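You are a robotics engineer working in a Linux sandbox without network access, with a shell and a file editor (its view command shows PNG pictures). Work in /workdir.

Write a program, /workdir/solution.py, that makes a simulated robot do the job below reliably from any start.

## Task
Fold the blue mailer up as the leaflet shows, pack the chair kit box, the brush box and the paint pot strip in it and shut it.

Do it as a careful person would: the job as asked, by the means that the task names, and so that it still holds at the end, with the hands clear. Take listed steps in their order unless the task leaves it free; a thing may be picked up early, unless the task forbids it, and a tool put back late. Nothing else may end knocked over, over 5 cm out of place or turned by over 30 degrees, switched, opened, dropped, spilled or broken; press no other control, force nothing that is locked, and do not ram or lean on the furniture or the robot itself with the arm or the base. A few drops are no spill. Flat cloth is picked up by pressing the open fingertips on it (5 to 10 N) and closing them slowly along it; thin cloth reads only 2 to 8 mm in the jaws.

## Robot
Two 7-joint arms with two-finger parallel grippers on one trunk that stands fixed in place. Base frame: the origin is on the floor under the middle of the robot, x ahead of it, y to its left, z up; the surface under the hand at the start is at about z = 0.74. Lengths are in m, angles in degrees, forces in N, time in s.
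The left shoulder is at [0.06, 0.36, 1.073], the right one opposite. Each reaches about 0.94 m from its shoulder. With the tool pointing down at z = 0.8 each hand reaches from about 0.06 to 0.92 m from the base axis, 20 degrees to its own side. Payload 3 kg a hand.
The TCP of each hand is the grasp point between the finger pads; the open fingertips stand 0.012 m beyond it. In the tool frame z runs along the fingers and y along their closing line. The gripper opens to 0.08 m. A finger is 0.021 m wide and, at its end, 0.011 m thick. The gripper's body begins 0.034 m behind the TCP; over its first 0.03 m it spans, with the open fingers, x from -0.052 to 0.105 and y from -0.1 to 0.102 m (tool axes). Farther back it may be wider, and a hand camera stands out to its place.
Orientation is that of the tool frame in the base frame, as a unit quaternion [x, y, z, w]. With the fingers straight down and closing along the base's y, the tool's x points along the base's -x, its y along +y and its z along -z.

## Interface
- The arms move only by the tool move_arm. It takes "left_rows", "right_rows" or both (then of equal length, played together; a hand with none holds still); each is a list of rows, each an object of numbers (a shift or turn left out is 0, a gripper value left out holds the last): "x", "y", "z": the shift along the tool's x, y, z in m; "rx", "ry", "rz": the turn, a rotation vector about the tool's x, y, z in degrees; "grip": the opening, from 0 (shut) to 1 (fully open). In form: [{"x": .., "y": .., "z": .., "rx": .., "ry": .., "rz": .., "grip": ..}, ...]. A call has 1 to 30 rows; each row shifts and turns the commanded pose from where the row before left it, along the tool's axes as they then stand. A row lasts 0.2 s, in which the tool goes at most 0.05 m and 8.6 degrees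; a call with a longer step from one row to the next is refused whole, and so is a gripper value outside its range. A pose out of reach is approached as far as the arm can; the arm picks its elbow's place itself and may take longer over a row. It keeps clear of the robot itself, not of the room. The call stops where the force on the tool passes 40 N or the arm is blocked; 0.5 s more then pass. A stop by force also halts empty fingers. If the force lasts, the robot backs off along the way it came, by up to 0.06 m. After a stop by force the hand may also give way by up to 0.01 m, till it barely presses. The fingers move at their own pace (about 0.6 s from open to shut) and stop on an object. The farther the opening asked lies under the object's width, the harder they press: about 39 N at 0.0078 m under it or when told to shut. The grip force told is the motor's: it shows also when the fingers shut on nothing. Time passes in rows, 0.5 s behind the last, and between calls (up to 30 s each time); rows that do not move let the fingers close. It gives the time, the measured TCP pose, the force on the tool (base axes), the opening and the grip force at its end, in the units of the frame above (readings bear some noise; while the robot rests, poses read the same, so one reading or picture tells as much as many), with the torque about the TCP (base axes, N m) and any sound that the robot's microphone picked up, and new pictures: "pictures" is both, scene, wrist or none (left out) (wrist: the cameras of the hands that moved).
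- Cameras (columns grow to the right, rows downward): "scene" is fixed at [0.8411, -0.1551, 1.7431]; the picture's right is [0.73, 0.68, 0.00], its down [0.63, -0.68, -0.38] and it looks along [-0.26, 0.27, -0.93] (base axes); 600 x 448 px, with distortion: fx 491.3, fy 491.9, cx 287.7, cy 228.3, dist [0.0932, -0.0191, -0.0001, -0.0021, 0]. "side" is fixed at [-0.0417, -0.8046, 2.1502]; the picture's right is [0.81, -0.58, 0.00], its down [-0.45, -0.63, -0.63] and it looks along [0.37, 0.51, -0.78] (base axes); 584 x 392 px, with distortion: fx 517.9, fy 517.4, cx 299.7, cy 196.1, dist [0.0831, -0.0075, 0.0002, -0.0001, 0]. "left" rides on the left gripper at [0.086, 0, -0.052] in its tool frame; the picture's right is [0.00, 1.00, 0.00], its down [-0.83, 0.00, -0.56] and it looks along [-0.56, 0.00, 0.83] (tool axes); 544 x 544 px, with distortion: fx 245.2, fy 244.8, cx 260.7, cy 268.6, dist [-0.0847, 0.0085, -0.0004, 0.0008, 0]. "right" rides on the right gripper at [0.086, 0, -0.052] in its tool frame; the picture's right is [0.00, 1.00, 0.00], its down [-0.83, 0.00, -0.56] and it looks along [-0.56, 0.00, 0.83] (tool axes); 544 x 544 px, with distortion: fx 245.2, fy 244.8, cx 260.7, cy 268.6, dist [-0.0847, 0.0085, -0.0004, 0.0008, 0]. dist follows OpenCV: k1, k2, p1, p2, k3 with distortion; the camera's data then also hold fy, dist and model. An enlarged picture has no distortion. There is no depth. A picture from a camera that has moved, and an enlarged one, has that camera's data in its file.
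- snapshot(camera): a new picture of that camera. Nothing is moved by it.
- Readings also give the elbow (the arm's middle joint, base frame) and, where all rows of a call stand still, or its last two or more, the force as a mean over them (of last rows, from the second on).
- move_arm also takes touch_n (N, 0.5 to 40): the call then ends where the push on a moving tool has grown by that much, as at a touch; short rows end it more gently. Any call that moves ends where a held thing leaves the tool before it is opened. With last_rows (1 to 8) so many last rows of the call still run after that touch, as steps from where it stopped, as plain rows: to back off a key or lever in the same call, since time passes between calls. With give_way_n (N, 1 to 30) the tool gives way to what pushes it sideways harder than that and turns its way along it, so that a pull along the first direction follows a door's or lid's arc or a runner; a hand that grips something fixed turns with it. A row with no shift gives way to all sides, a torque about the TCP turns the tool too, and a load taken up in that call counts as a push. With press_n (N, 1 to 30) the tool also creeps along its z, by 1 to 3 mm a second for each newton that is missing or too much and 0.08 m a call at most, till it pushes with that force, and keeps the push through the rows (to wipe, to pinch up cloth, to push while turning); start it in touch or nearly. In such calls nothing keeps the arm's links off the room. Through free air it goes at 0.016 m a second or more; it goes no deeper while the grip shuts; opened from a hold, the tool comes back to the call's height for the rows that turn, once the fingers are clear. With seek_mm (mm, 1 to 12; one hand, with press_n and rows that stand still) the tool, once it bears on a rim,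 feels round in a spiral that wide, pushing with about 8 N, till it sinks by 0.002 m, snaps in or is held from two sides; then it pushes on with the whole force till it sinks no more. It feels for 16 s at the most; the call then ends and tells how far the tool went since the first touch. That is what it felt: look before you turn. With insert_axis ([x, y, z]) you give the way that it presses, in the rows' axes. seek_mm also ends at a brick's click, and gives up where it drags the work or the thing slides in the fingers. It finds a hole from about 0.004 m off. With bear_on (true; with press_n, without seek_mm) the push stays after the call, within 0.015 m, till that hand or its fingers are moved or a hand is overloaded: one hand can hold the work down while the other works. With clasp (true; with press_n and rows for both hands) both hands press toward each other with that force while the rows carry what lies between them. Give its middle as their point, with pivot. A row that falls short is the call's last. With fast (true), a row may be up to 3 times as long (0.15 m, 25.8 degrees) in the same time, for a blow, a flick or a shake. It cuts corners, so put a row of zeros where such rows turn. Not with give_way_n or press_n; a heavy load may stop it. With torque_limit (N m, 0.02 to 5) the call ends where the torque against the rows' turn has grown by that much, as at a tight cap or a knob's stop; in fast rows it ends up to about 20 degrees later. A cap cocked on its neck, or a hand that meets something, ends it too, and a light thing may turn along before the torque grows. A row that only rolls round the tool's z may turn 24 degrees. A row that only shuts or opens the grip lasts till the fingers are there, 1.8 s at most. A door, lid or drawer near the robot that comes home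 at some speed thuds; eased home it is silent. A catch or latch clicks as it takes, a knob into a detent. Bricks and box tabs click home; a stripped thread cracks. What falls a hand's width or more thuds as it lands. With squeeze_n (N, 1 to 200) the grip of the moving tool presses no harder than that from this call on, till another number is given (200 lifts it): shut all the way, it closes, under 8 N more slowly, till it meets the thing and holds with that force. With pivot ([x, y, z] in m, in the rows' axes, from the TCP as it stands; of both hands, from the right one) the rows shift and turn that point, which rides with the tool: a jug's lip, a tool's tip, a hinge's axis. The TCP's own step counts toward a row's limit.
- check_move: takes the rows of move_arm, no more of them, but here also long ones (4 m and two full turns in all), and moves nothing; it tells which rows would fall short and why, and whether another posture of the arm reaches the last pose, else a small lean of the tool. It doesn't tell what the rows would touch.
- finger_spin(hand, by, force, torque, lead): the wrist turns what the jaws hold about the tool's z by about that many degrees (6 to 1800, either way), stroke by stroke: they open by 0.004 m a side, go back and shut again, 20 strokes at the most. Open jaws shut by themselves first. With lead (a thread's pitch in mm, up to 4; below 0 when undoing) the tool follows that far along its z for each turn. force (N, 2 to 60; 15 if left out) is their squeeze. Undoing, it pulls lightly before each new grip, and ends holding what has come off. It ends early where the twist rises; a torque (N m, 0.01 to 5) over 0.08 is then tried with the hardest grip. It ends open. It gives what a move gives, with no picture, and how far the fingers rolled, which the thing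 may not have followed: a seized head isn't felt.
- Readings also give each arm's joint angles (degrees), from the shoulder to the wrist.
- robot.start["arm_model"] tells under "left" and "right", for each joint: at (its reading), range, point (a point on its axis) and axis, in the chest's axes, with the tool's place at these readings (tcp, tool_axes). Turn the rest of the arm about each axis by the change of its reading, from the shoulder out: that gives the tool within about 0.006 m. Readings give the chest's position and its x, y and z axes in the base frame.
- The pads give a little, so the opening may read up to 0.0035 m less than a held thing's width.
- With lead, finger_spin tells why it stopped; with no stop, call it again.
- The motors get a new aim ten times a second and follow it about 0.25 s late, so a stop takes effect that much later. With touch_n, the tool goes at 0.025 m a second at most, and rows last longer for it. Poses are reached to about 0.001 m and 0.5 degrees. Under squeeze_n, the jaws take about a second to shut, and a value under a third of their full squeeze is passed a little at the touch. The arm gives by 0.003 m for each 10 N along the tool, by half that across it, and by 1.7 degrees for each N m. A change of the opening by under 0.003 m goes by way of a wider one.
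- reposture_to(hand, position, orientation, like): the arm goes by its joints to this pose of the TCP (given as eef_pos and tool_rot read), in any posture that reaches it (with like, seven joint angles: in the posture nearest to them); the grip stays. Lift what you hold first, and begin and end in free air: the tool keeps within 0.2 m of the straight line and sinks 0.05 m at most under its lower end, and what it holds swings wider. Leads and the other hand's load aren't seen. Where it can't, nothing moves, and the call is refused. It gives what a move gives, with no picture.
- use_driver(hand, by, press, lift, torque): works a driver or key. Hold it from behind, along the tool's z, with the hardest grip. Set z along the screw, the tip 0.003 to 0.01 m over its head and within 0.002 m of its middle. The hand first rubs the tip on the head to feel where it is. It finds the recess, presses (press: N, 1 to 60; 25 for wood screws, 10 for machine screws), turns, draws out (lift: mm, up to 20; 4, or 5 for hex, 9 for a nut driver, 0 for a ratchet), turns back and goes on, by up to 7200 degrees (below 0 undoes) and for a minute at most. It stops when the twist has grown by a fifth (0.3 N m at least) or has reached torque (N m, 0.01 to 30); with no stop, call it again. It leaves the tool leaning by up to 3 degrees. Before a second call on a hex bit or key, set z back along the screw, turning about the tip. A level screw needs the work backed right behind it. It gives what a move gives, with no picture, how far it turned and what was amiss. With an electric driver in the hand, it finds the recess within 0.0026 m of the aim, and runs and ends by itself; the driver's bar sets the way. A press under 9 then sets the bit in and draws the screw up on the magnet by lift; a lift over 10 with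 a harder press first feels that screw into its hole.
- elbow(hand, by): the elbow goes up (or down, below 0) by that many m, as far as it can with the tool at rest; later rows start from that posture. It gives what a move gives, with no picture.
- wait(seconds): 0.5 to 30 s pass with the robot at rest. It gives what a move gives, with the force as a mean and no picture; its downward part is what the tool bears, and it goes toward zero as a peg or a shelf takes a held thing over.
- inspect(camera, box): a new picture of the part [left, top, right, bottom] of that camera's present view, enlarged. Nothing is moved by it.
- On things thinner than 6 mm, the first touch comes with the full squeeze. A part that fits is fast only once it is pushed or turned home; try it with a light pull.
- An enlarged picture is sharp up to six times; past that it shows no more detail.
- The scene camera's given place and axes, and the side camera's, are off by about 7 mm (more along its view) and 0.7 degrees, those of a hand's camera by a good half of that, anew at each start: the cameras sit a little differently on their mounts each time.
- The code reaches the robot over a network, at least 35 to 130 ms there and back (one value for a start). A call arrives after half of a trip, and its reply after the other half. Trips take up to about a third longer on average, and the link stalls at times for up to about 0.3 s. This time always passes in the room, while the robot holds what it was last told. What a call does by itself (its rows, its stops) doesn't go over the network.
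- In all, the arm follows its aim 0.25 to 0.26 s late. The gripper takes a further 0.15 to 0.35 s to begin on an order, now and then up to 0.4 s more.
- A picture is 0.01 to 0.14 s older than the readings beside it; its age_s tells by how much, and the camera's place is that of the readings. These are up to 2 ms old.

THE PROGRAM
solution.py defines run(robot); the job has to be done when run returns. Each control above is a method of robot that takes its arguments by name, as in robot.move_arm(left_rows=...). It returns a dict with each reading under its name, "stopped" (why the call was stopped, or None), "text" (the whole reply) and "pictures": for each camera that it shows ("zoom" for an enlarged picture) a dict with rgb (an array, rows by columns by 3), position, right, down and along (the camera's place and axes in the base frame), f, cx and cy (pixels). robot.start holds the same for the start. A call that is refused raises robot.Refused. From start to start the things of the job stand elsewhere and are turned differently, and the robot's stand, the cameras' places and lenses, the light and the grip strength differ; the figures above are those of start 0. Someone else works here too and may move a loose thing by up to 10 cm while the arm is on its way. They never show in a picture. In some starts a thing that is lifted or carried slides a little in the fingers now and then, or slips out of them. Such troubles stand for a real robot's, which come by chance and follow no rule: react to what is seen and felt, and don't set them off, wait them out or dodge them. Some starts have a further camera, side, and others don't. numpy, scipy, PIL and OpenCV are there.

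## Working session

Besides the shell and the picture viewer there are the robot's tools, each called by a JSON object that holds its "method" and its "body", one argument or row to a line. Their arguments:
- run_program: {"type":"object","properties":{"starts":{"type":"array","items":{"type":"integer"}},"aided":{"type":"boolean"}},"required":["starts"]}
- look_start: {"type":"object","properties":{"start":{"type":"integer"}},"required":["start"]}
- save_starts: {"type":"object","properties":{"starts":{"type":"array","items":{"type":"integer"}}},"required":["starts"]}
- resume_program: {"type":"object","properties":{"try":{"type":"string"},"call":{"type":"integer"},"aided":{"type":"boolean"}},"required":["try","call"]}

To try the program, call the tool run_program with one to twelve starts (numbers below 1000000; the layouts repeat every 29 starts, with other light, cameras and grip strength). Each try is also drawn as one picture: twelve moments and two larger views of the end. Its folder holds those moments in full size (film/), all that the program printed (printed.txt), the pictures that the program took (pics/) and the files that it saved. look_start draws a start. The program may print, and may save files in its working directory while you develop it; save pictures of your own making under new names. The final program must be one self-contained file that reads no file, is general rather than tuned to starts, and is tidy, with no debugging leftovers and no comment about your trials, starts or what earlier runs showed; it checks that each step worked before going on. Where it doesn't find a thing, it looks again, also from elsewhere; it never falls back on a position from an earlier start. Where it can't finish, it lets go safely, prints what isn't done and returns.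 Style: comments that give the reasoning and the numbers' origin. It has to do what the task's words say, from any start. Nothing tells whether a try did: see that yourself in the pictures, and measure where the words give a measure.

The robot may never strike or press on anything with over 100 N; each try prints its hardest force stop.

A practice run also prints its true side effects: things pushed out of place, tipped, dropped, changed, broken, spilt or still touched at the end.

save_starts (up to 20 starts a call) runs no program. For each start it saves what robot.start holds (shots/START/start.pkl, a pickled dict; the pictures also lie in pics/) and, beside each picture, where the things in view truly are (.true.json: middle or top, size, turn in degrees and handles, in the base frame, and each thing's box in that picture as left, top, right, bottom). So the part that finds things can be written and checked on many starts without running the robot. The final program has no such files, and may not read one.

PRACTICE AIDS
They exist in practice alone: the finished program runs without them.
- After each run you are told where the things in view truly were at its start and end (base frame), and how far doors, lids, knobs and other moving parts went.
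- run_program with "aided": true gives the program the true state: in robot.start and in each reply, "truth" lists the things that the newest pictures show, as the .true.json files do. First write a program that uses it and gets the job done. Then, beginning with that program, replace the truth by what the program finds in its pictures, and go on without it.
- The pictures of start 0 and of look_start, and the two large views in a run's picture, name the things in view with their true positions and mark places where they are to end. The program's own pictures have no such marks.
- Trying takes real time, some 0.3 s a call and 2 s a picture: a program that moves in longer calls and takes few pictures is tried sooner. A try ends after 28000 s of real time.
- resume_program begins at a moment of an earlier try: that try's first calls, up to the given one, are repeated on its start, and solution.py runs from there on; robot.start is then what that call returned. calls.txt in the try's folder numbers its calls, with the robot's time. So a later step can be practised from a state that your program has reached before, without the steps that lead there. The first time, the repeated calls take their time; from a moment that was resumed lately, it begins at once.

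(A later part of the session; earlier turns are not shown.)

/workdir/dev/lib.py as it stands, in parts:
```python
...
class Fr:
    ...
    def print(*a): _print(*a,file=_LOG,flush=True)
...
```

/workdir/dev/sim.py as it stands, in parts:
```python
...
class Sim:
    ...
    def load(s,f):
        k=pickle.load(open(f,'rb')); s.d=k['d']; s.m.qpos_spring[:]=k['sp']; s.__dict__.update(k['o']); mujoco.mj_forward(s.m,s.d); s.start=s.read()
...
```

{"method": "run_program", "body": {
  "starts": [54,35,37,56,40,53],
  "aided": true
}}

```text
start 54: the program ran to its end; ended at 288 s after 144 calls; force stops 0; side effects: mailer front is still touched; mailer flap is still touched; mailer right inner is still touched; picture: runs/063_start54/film.png
truly, at the start (base frame, m): blue mailer middle [0.596, 0.073, 0.741], turned -99.0 degrees; chair kit box middle [0.525, -0.408, 0.76], turned -6.0 degrees; blue mailer inside top [0.6, 0.073, 0.743], turned -99.0 degrees; brush box middle [0.534, -0.324, 0.76], turned -6.0 degrees; paint pot strip middle [0.542, -0.249, 0.76], turned -6.0 degrees; blue mailer front wall middle [0.512, 0.086, 0.741], turned to 0.0 degrees (shut 90.0, open 0.0); blue mailer right front ear middle [0.497, -0.021, 0.741], turned to -0.0 degrees (shut 90.0, open 0.0); blue mailer right outer wall middle [0.578, -0.047, 0.741], turned to -0.0 degrees (shut 90.0, open 0.0); packing board middle [0.534, -0.324, 0.746], turned -6.0 degrees; blue mailer right wall top middle [0.572, -0.084, 0.741], turned to -0.0 degrees (shut 90.0, open 0.0); blue mailer left front ear middle [0.529, 0.192, 0.741], turned to -0.0 degrees (shut 90.0, open 0.0); blue mailer right inner wall middle [0.567, -0.119, 0.741], turned to -0.0 degrees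 (shut 90.0, open 0.0); blue mailer back wall middle [0.68, 0.061, 0.741], turned to -0.0 degrees (shut 90.0, open 0.0); blue mailer right back ear middle [0.662, -0.045, 0.741], turned to 0.0 degrees (shut 90.0, open 0.0); blue mailer left outer wall middle [0.614, 0.194, 0.741], turned to -0.0 degrees (shut 90.0, open 0.0); blue mailer left wall top middle [0.619, 0.231, 0.741], turned to -0.0 degrees (shut 90.0, open 0.0)
truly, at the end (base frame, m): blue mailer middle [0.862, 0.137, 0.756], turned -89.0 degrees; chair kit box middle [0.525, -0.408, 0.76], turned -6.0 degrees; blue mailer inside top [0.865, 0.137, 0.759], turned -89.0 degrees; brush box middle [0.534, -0.324, 0.76], turned -6.0 degrees; paint pot strip middle [0.542, -0.249, 0.76], turned -6.0 degrees; blue mailer right front ear middle [0.814, 0.049, 0.781], turned to 83.7 degrees (shut 90.0, open 0.0); blue mailer tuck flap middle [0.845, 0.137, 0.916], turned to 4.5 degrees (shut 90.0, open 0.0); blue mailer right inner wall middle [0.841, 0.036, 0.829], turned to 21.2 degrees (shut 90.0, open 0.0); blue mailer front wall middle [0.794, 0.136, 0.769], turned to 72.4 degrees (shut 90.0, open 0.0); blue mailer right outer wall middle [0.856, 0.027, 0.781], turned to 50.0 degrees (shut 90.0, open 0.0); blue mailer right wall top middle [0.848, 0.007, 0.808], turned to 73.3 degrees (shut 90.0, open 0.0); blue mailer left lid wing middle [0.904, 0.239, 0.864], turned to 0.4 degrees (shut 90.0, open 0.0); blue mailer lid middle [0.905, 0.137, 0.865], turned to 75.1 degrees (shut 90.0, open 0.0); blue mailer right lid wing middle [0.902, 0.037, 0.859], turned to 17.2 degrees (shut 90.0, open 0.0); blue mailer right back ear middle [0.927, 0.03, 0.8], turned to 0.9 degrees (shut 90.0, open 0.0); blue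 mailer left back ear middle [0.925, 0.245, 0.8], turned to 0.2 degrees (shut 90.0, open 0.0)
truly, parts that move: blue mailer front wall turns from 90 (shut) to 0 (open) degrees: 0 at the start, -14.4 to 147.9 on the way, 72.4 at the end; blue mailer right front ear turns from 90 (shut) to 0 (open) degrees: -0 at the start, -23.6 to 89.4 on the way, 83.7 at the end; blue mailer right outer wall turns from 90 (shut) to 0 (open) degrees: -0 at the start, -0.3 to 89.1 on the way, 50 at the end; blue mailer right wall top turns from 90 (shut) to 0 (open) degrees: -0 at the start, -0 to 81.5 on the way, 73.3 at the end; blue mailer left front ear turns from 90 (shut) to 0 (open) degrees: -0 at the start, -23.6 to 0.6 on the way, -8 at the end; blue mailer right inner wall turns from 90 (shut) to 0 (open) degrees: -0 at the start, -0.1 to 29.2 on the way, 21.2 at the end; blue mailer back wall turns from 90 (shut) to 0 (open) degrees: -0 at the start, -0 to 72.8 on the way, 48.9 at the end; blue mailer right back ear turns from 90 (shut) to 0 (open) degrees: 0 at the start, -0.6 to 0.9 on the way, 0.9 at the end

start 35: the program ran to its end; ended at 202 s after 107 calls; force stops 1, the hardest at 40 N; side effects: mailer front is still touched; picture: runs/063_start35/film.png
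truly, at the start (base frame, m): blue mailer middle [0.583, 0.299, 0.741], turned -120.0 degrees; chair kit box middle [0.639, -0.038, 0.76], turned 86.0 degrees; blue mailer inside top [0.587, 0.297, 0.743], turned -120.0 degrees; brush box middle [0.554, -0.032, 0.76], turned 86.0 degrees; paint pot strip middle [0.479, -0.026, 0.76], turned 86.0 degrees; blue mailer left front ear middle [0.566, 0.434, 0.741], turned to -0.0 degrees (shut 90.0, open 0.0); packing board middle [0.554, -0.032, 0.746], turned 86.0 degrees; blue mailer front wall middle [0.51, 0.342, 0.741], turned to 0.0 degrees (shut 90.0, open 0.0); blue mailer left outer wall middle [0.645, 0.404, 0.741], turned to -0.0 degrees (shut 90.0, open 0.0); blue mailer left wall top middle [0.664, 0.436, 0.741], turned to -0.0 degrees (shut 90.0, open 0.0); blue mailer left inner wall middle [0.682, 0.467, 0.741], turned to -0.0 degrees (shut 90.0, open 0.0); blue mailer right front ear middle [0.457, 0.248, 0.741], turned to -0.0 degrees (shut 90.0, open 0.0); blue mailer left back ear middle [0.71, 0.35, 0.741], turned to 0.0 degrees (shut 90.0, open 0.0); blue mailer back wall middle [0.657, 0.256, 0.741], turned to -0.0 degrees (shut 90.0, open 0.0); blue mailer right outer wall middle [0.522, 0.194, 0.741], turned to -0.0 degrees (shut 90.0, open 0.0); blue mailer right lid wing middle [0.677, 0.126, 0.741], turned to 0.0 degrees (shut 90.0, open 0.0)
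truly, at the end (base frame, m): blue mailer middle [0.536, 0.294, 0.742], turned -90.0 degrees; chair kit box middle [0.639, -0.038, 0.76], turned 86.0 degrees; blue mailer inside top [0.54, 0.294, 0.743], turned -90.0 degrees; brush box middle [0.554, -0.032, 0.76], turned 86.0 degrees; paint pot strip middle [0.479, -0.026, 0.76], turned 86.0 degrees; blue mailer left front ear middle [0.481, 0.401, 0.774], turned to -7.8 degrees (shut 90.0, open 0.0); blue mailer front wall middle [0.485, 0.294, 0.775], turned to 89.9 degrees (shut 90.0, open 0.0); blue mailer left outer wall middle [0.536, 0.416, 0.742], turned to 0.1 degrees (shut 90.0, open 0.0); blue mailer left wall top middle [0.536, 0.453, 0.742], turned to 1.2 degrees (shut 90.0, open 0.0); blue mailer left back ear middle [0.604, 0.402, 0.769], turned to -1.2 degrees (shut 90.0, open 0.0); blue mailer back wall middle [0.604, 0.294, 0.771], turned to 60.4 degrees (shut 90.0, open 0.0); blue mailer left inner wall middle [0.536, 0.489, 0.742], turned to 0.0 degrees (shut 90.0, open 0.0); blue mailer right front ear middle [0.482, 0.186, 0.774], turned to -7.8 degrees (shut 90.0, open 0.0); blue mailer left lid wing middle [0.67, 0.396, 0.806], turned to -1.4 degrees (shut 90.0, open 0.0); blue mailer lid middle [0.67, 0.294, 0.807], turned to -52.0 degrees (shut 90.0, open 0.0); blue mailer right outer wall middle [0.536, 0.172, 0.742], turned to 0.1 degrees (shut 90.0, open 0.0)
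truly, parts that move: blue mailer left front ear turns from 90 (shut) to 0 (open) degrees: -0 at the start, -23 to 0.6 on the way, -7.8 at the end; blue mailer front wall turns from 90 (shut) to 0 (open) degrees: 0 at the start, -14.9 to 147.7 on the way, 89.9 at the end; blue mailer left outer wall turns from 90 (shut) to 0 (open) degrees: -0 at the start, -0.2 to 0.1 on the way, 0.1 at the end; blue mailer left wall top turns from 90 (shut) to 0 (open) degrees: -0 at the start, -0 to 1.3 on the way, 1.2 at the end; blue mailer left inner wall turns from 90 (shut) to 0 (open) degrees: -0 at the start, -0 to -0 on the way, 0 at the end; blue mailer right front ear turns from 90 (shut) to 0 (open) degrees: -0 at the start, -23 to -0 on the way, -7.8 at the end; blue mailer left back ear turns from 90 (shut) to 0 (open) degrees: 0 at the start, -3.8 to 0.1 on the way, -1.2 at the end; blue mailer back wall turns from 90 (shut) to 0 (open) degrees: -0 at the start, -0 to 139 on the way, 60.4 at the end

start 37: the program ran to its end; ended at 307 s after 156 calls; force stops 0; side effects: mailer front is still touched; mailer flap is still touched; mailer right roll is still touched; mailer right inner is still touched; picture: runs/063_start37/film.png
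truly, at the start (base frame, m): blue mailer middle [0.461, 0.179, 0.741], turned -105.0 degrees; chair kit box middle [0.566, -0.146, 0.76], turned 142.0 degrees; blue mailer inside top [0.465, 0.178, 0.743], turned -105.0 degrees; brush box middle [0.514, -0.212, 0.76], turned 142.0 degrees; paint pot strip middle [0.467, -0.271, 0.76], turned 142.0 degrees; blue mailer left back ear middle [0.57, 0.261, 0.741], turned to 0.0 degrees (shut 90.0, open 0.0); blue mailer left lid wing middle [0.65, 0.233, 0.741], turned to 0.0 degrees (shut 90.0, open 0.0); packing board middle [0.514, -0.212, 0.746], turned 142.0 degrees; blue mailer left outer wall middle [0.493, 0.297, 0.741], turned to -0.0 degrees (shut 90.0, open 0.0); blue mailer left wall top middle [0.502, 0.332, 0.741], turned to -0.0 degrees (shut 90.0, open 0.0); blue mailer left inner wall middle [0.512, 0.367, 0.741], turned to -0.0 degrees (shut 90.0, open 0.0); blue mailer back wall middle [0.544, 0.157, 0.741], turned to -0.0 degrees (shut 90.0, open 0.0); blue mailer lid middle [0.624, 0.135, 0.741], turned to -0.0 degrees (shut 90.0, open 0.0); blue mailer left front ear middle [0.408, 0.304, 0.741], turned to -0.0 degrees (shut 90.0, open 0.0); blue mailer tuck flap middle [0.701, 0.115, 0.741], turned to -0.0 degrees (shut 90.0, open 0.0); blue mailer front wall middle [0.38, 0.201, 0.741], turned to 0.0 degrees (shut 90.0, open 0.0)
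truly, at the end (base frame, m): blue mailer middle [0.784, 0.153, 0.749], turned -85.0 degrees; chair kit box middle [0.566, -0.146, 0.76], turned 142.0 degrees; blue mailer inside top [0.788, 0.153, 0.751], turned -85.0 degrees; brush box middle [0.514, -0.212, 0.76], turned 142.0 degrees; paint pot strip middle [0.467, -0.271, 0.76], turned 142.0 degrees; blue mailer right front ear middle [0.754, 0.065, 0.779], turned to 89.2 degrees (shut 90.0, open 0.0); blue mailer right inner wall middle [0.785, 0.083, 0.787], turned to 72.6 degrees (shut 90.0, open 0.0); blue mailer right outer wall middle [0.787, 0.064, 0.783], turned to 88.8 degrees (shut 90.0, open 0.0); blue mailer right wall top middle [0.782, 0.066, 0.816], turned to 84.3 degrees (shut 90.0, open 0.0); blue mailer tuck flap middle [0.805, 0.155, 0.914], turned to 21.3 degrees (shut 90.0, open 0.0); blue mailer front wall middle [0.724, 0.148, 0.773], turned to 81.9 degrees (shut 90.0, open 0.0); blue mailer left lid wing middle [0.845, 0.26, 0.851], turned to 0.4 degrees (shut 90.0, open 0.0); blue mailer lid middle [0.853, 0.159, 0.852], turned to 69.4 degrees (shut 90.0, open 0.0); blue mailer right back ear middle [0.864, 0.052, 0.782], turned to 1.4 degrees (shut 90.0, open 0.0); blue mailer right lid wing middle [0.856, 0.058, 0.848], turned to 16.8 degrees (shut 90.0, open 0.0); blue mailer back wall middle [0.857, 0.159, 0.783], turned to 41.8 degrees (shut 90.0, open 0.0)
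truly, parts that move: blue mailer left back ear turns from 90 (shut) to 0 (open) degrees: 0 at the start, 0 to 0.2 on the way, 0.1 at the end; blue mailer left lid wing turns from 90 (shut) to 0 (open) degrees: 0 at the start, 0 to 0.4 on the way, 0.4 at the end; blue mailer left outer wall turns from 90 (shut) to 0 (open) degrees: -0 at the start, -0.1 to 1 on the way, 1 at the end; blue mailer left wall top turns from 90 (shut) to 0 (open) degrees: -0 at the start, -0 to 1.4 on the way, 1.1 at the end; blue mailer left inner wall turns from 90 (shut) to 0 (open) degrees: -0 at the start, -0 to -0 on the way, -0 at the end; blue mailer back wall turns from 90 (shut) to 0 (open) degrees: -0 at the start, -0 to 73.2 on the way, 41.8 at the end; blue mailer lid turns from 90 (shut) to 0 (open) degrees: -0 at the start, -0.1 to 96.7 on the way, 69.4 at the end; blue mailer left front ear turns from 90 (shut) to 0 (open) degrees: -0 at the start, -22.5 to -0 on the way, -7.5 at the end

start 56: the program ran to its end; ended at 22 s after 17 calls; force stops 0; side effects: none; picture: runs/063_start56/film.png
truly, at the start (base frame, m): blue mailer middle [0.776, 0.199, 0.741], turned 72.0 degrees; chair kit box middle [0.7, -0.176, 0.76], turned -119.0 degrees; blue mailer inside top [0.772, 0.2, 0.743], turned 72.0 degrees; brush box middle [0.774, -0.217, 0.76], turned -119.0 degrees; paint pot strip middle [0.84, -0.253, 0.76], turned -119.0 degrees; blue mailer left lid wing middle [0.584, 0.155, 0.741], turned to 0.0 degrees (shut 90.0, open 0.0); blue mailer lid middle [0.616, 0.252, 0.741], turned to -0.0 degrees (shut 90.0, open 0.0); blue mailer tuck flap middle [0.54, 0.277, 0.741], turned to -0.0 degrees (shut 90.0, open 0.0); blue mailer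 left back ear middle [0.663, 0.123, 0.741], turned to 0.0 degrees (shut 90.0, open 0.0); blue mailer back wall middle [0.695, 0.225, 0.741], turned to -0.0 degrees (shut 90.0, open 0.0); packing board middle [0.774, -0.217, 0.746], turned -119.0 degrees; blue mailer right lid wing middle [0.648, 0.348, 0.741], turned to 0.0 degrees (shut 90.0, open 0.0); blue mailer right back ear middle [0.73, 0.327, 0.741], turned to 0.0 degrees (shut 90.0, open 0.0); blue mailer left outer wall middle [0.737, 0.083, 0.741], turned to -0.0 degrees (shut 90.0, open 0.0); blue mailer left wall top middle [0.726, 0.048, 0.741], turned to -0.0 degrees (shut 90.0, open 0.0); blue mailer left inner wall middle [0.715, 0.014, 0.741], turned to -0.0 degrees (shut 90.0, open 0.0)
truly, at the end (base frame, m): blue mailer middle [0.776, 0.199, 0.741], turned 72.0 degrees; chair kit box middle [0.7, -0.176, 0.76], turned -119.0 degrees; blue mailer inside top [0.772, 0.2, 0.743], turned 72.0 degrees; brush box middle [0.774, -0.217, 0.76], turned -119.0 degrees; paint pot strip middle [0.84, -0.253, 0.76], turned -119.0 degrees; blue mailer left back ear middle [0.663, 0.123, 0.741], turned to 0.0 degrees (shut 90.0, open 0.0); blue mailer right front ear middle [0.889, 0.275, 0.741], turned to -0.0 degrees (shut 90.0, open 0.0); blue mailer left wall top middle [0.726, 0.048, 0.741], turned to -0.0 degrees (shut 90.0, open 0.0); blue mailer right wall top middle [0.826, 0.349, 0.741], turned to -0.0 degrees (shut 90.0, open 0.0); blue mailer left outer wall middle [0.737, 0.083, 0.741], turned to -0.0 degrees (shut 90.0, open 0.0); blue mailer right outer wall middle [0.814, 0.315, 0.741], turned to -0.0 degrees (shut 90.0, open 0.0); blue mailer left inner wall middle [0.715, 0.014, 0.741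], turned to -0.0 degrees (shut 90.0, open 0.0); blue mailer right inner wall middle [0.837, 0.384, 0.741], turned to -0.0 degrees (shut 90.0, open 0.0); blue mailer left lid wing middle [0.584, 0.155, 0.741], turned to 0.0 degrees (shut 90.0, open 0.0); blue mailer front wall middle [0.856, 0.172, 0.741], turned to 0.0 degrees (shut 90.0, open 0.0); blue mailer back wall middle [0.695, 0.225, 0.741], turned to -0.0 degrees (shut 90.0, open 0.0)
truly, parts that move: blue mailer left lid wing turns from 90 (shut) to 0 (open) degrees: 0 at the start, 0 to 0 on the way, 0 at the end; blue mailer lid turns from 90 (shut) to 0 (open) degrees: -0 at the start, -0 to -0 on the way, -0 at the end; blue mailer tuck flap turns from 90 (shut) to 0 (open) degrees: -0 at the start, -0 to -0 on the way, -0 at the end; blue mailer left back ear turns from 90 (shut) to 0 (open) degrees: 0 at the start, 0 to 0 on the way, 0 at the end; blue mailer back wall turns from 90 (shut) to 0 (open) degrees: -0 at the start, -0 to -0 on the way, -0 at the end; blue mailer right lid wing turns from 90 (shut) to 0 (open) degrees: 0 at the start, 0 to 0 on the way, 0 at the end; blue mailer right back ear turns from 90 (shut) to 0 (open) degrees: 0 at the start, 0 to 0 on the way, 0 at the end; blue mailer left outer wall turns from 90 (shut) to 0 (open) degrees: -0 at the start, -0 to -0 on the way, -0 at the end

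start 40: the program ran to its end; ended at 129 s after 81 calls; force stops 0; side effects: mailer front is still touched; mailer lid is still touched; picture: runs/063_start40/film.png
truly, at the start (base frame, m): blue mailer middle [0.726, 0.341, 0.741], turned 142.0 degrees; chair kit box middle [0.662, -0.065, 0.76], turned -171.0 degrees; blue mailer inside top [0.723, 0.338, 0.743], turned 142.0 degrees; brush box middle [0.675, -0.149, 0.76], turned -171.0 degrees; paint pot strip middle [0.687, -0.223, 0.76], turned -171.0 degrees; packing board middle [0.675, -0.149, 0.746], turned -171.0 degrees; blue mailer right lid wing middle [0.542, 0.271, 0.741], turned to 0.0 degrees (shut 90.0, open 0.0); blue mailer right back ear middle [0.589, 0.341, 0.741], turned to 0.0 degrees (shut 90.0, open 0.0); blue mailer tuck flap middle [0.573, 0.145, 0.741], turned to -0.0 degrees (shut 90.0, open 0.0); blue mailer lid middle [0.622, 0.208, 0.741], turned to -0.0 degrees (shut 90.0, open 0.0); blue mailer back wall middle [0.673, 0.274, 0.741], turned to -0.0 degrees (shut 90.0, open 0.0); blue mailer right wall top middle [0.6, 0.439, 0.741], turned to -0.0 degrees (shut 90.0, open 0.0); blue mailer right inner wall middle [0.572, 0.461, 0.741], turned to -0.0 degrees (shut 90.0, open 0.0); blue mailer right outer wall middle [0.629, 0.416, 0.741], turned to -0.0 degrees (shut 90.0, open 0.0); blue mailer left lid wing middle [0.703, 0.146, 0.741], turned to 0.0 degrees (shut 90.0, open 0.0)
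truly, at the end (base frame, m): blue mailer middle [0.54, 0.225, 0.764], turned -90.0 degrees; chair kit box middle [0.662, -0.065, 0.76], turned -171.0 degrees; blue mailer inside top [0.544, 0.225, 0.764], turned -90.0 degrees; brush box middle [0.675, -0.149, 0.76], turned -171.0 degrees; paint pot strip middle [0.687, -0.223, 0.76], turned -171.0 degrees; blue mailer left lid wing middle [0.706, 0.326, 0.741], turned to 0.3 degrees (shut 90.0, open 0.0); blue mailer right front ear middle [0.472, 0.118, 0.804], turned to 0.0 degrees (shut 90.0, open 0.0); blue mailer front wall middle [0.472, 0.226, 0.804], turned to 42.7 degrees (shut 90.0, open 0.0); blue mailer lid middle [0.706, 0.224, 0.741], turned to 7.8 degrees (shut 90.0, open 0.0); blue mailer tuck flap middle [0.786, 0.224, 0.742], turned to 0.3 degrees (shut 90.0, open 0.0); blue mailer right outer wall middle [0.539, 0.103, 0.764], turned to 0.2 degrees (shut 90.0, open 0.0); blue mailer left back ear middle [0.622, 0.332, 0.746], turned to 0.1 degrees (shut 90.0, open 0.0); blue mailer back wall middle [0.623, 0.225, 0.746], turned to 6.6 degrees (shut 90.0, open 0.0); blue mailer right wall top middle [0.539, 0.067, 0.764], turned to 0.3 degrees (shut 90.0, open 0.0); blue mailer right inner wall middle [0.538, 0.031, 0.764], turned to -0.0 degrees (shut 90.0, open 0.0); blue mailer left front ear middle [0.473, 0.334, 0.803], turned to 0.0 degrees (shut 90.0, open 0.0)
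truly, parts that move: blue mailer right lid wing turns from 90 (shut) to 0 (open) degrees: 0 at the start, 0 to 0 on the way, 0 at the end; blue mailer right back ear turns from 90 (shut) to 0 (open) degrees: 0 at the start, 0 to 0.2 on the way, 0 at the end; blue mailer tuck flap turns from 90 (shut) to 0 (open) degrees: -0 at the start, -0 to 0.3 on the way, 0.3 at the end; blue mailer lid turns from 90 (shut) to 0 (open) degrees: -0 at the start, -0.1 to 7.8 on the way, 7.8 at the end; blue mailer back wall turns from 90 (shut) to 0 (open) degrees: -0 at the start, -0 to 6.6 on the way, 6.6 at the end; blue mailer right wall top turns from 90 (shut) to 0 (open) degrees: -0 at the start, -0 to 0.3 on the way, 0.3 at the end; blue mailer right inner wall turns from 90 (shut) to 0 (open) degrees: -0 at the start, -0 to -0 on the way, -0 at the end; blue mailer right outer wall turns from 90 (shut) to 0 (open) degrees: -0 at the start, -0 to 0.2 on the way, 0.2 at the end

start 53: the program ran to its end; ended at 52 s after 34 calls; force stops 0; side effects: mailer leaflet is still touched; picture: runs/063_start53/film.png
truly, at the start (base frame, m): blue mailer middle [0.649, 0.098, 0.741], turned 44.0 degrees; chair kit box middle [0.598, -0.403, 0.76], turned -9.0 degrees; blue mailer inside top [0.647, 0.1, 0.743], turned 44.0 degrees; brush box middle [0.611, -0.319, 0.76], turned -9.0 degrees; paint pot strip middle [0.623, -0.245, 0.76], turned -9.0 degrees; blue mailer left back ear middle [0.514, 0.083, 0.741], turned to 0.0 degrees (shut 90.0, open 0.0); blue mailer back wall middle [0.59, 0.159, 0.741], turned to -0.0 degrees (shut 90.0, open 0.0); blue mailer left outer wall middle [0.561, 0.013, 0.741], turned to -0.0 degrees (shut 90.0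, open 0.0); blue mailer left lid wing middle [0.46, 0.148, 0.741], turned to 0.0 degrees (shut 90.0, open 0.0); blue mailer left wall top middle [0.535, -0.012, 0.741], turned to -0.0 degrees (shut 90.0, open 0.0); blue mailer lid middle [0.533, 0.219, 0.741], turned to -0.0 degrees (shut 90.0, open 0.0); blue mailer left inner wall middle [0.509, -0.037, 0.741], turned to -0.0 degrees (shut 90.0, open 0.0); blue mailer left front ear middle [0.63, -0.037, 0.741], turned to -0.0 degrees (shut 90.0, open 0.0); blue mailer front wall middle [0.708, 0.037, 0.741], turned to 0.0 degrees (shut 90.0, open 0.0); packing board middle [0.611, -0.319, 0.746], turned -9.0 degrees; blue mailer right back ear middle [0.669, 0.232, 0.741], turned to 0.0 degrees (shut 90.0, open 0.0)
truly, at the end (base frame, m): blue mailer middle [0.553, 0.085, 0.742], turned 15.0 degrees; chair kit box middle [0.598, -0.403, 0.76], turned -9.0 degrees; blue mailer inside top [0.552, 0.089, 0.743], turned 15.0 degrees; brush box middle [0.611, -0.319, 0.76], turned -9.0 degrees; paint pot strip middle [0.623, -0.245, 0.76], turned -9.0 degrees; blue mailer right front ear middle [0.679, 0.033, 0.742], turned to 0.0 degrees (shut 90.0, open 0.0); blue mailer left lid wing middle [0.411, 0.22, 0.742], turned to 0.0 degrees (shut 90.0, open 0.0); blue mailer right wall top middle [0.706, 0.128, 0.742], turned to 0.1 degrees (shut 90.0, open 0.0); blue mailer right outer wall middle [0.671, 0.118, 0.742], turned to -0.0 degrees (shut 90.0, open 0.0); blue mailer right inner wall middle [0.741, 0.137, 0.742], turned to 0.0 degrees (shut 90.0, open 0.0); blue mailer tuck flap middle [0.487, 0.325, 0.742], turned to 0.0 degrees (shut 90.0, open 0.0); blue mailer lid middle [0.508, 0.248, 0.742], turned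 to 0.0 degrees (shut 90.0, open 0.0); blue mailer front wall middle [0.576, 0.004, 0.742], turned to 0.1 degrees (shut 90.0, open 0.0); blue mailer left back ear middle [0.427, 0.137, 0.742], turned to 0.0 degrees (shut 90.0, open 0.0); blue mailer right back ear middle [0.635, 0.194, 0.742], turned to 0.1 degrees (shut 90.0, open 0.0); blue mailer back wall middle [0.531, 0.168, 0.742], turned to -0.0 degrees (shut 90.0, open 0.0)
truly, parts that move: blue mailer left back ear turns from 90 (shut) to 0 (open) degrees: 0 at the start, 0 to 0 on the way, 0 at the end; blue mailer back wall turns from 90 (shut) to 0 (open) degrees: -0 at the start, -0 to -0 on the way, -0 at the end; blue mailer left outer wall turns from 90 (shut) to 0 (open) degrees: -0 at the start, -0 to -0 on the way, -0 at the end; blue mailer left lid wing turns from 90 (shut) to 0 (open) degrees: 0 at the start, 0 to 0 on the way, 0 at the end; blue mailer left wall top turns from 90 (shut) to 0 (open) degrees: -0 at the start, -0 to 0.1 on the way, 0.1 at the end; blue mailer lid turns from 90 (shut) to 0 (open) degrees: -0 at the start, -0 to -0 on the way, 0 at the end; blue mailer left inner wall turns from 90 (shut) to 0 (open) degrees: -0 at the start, -0 to -0 on the way, -0 at the end; blue mailer left front ear turns from 90 (shut) to 0 (open) degrees: -0 at the start, -0 to -0 on the way, 0 at the end
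```

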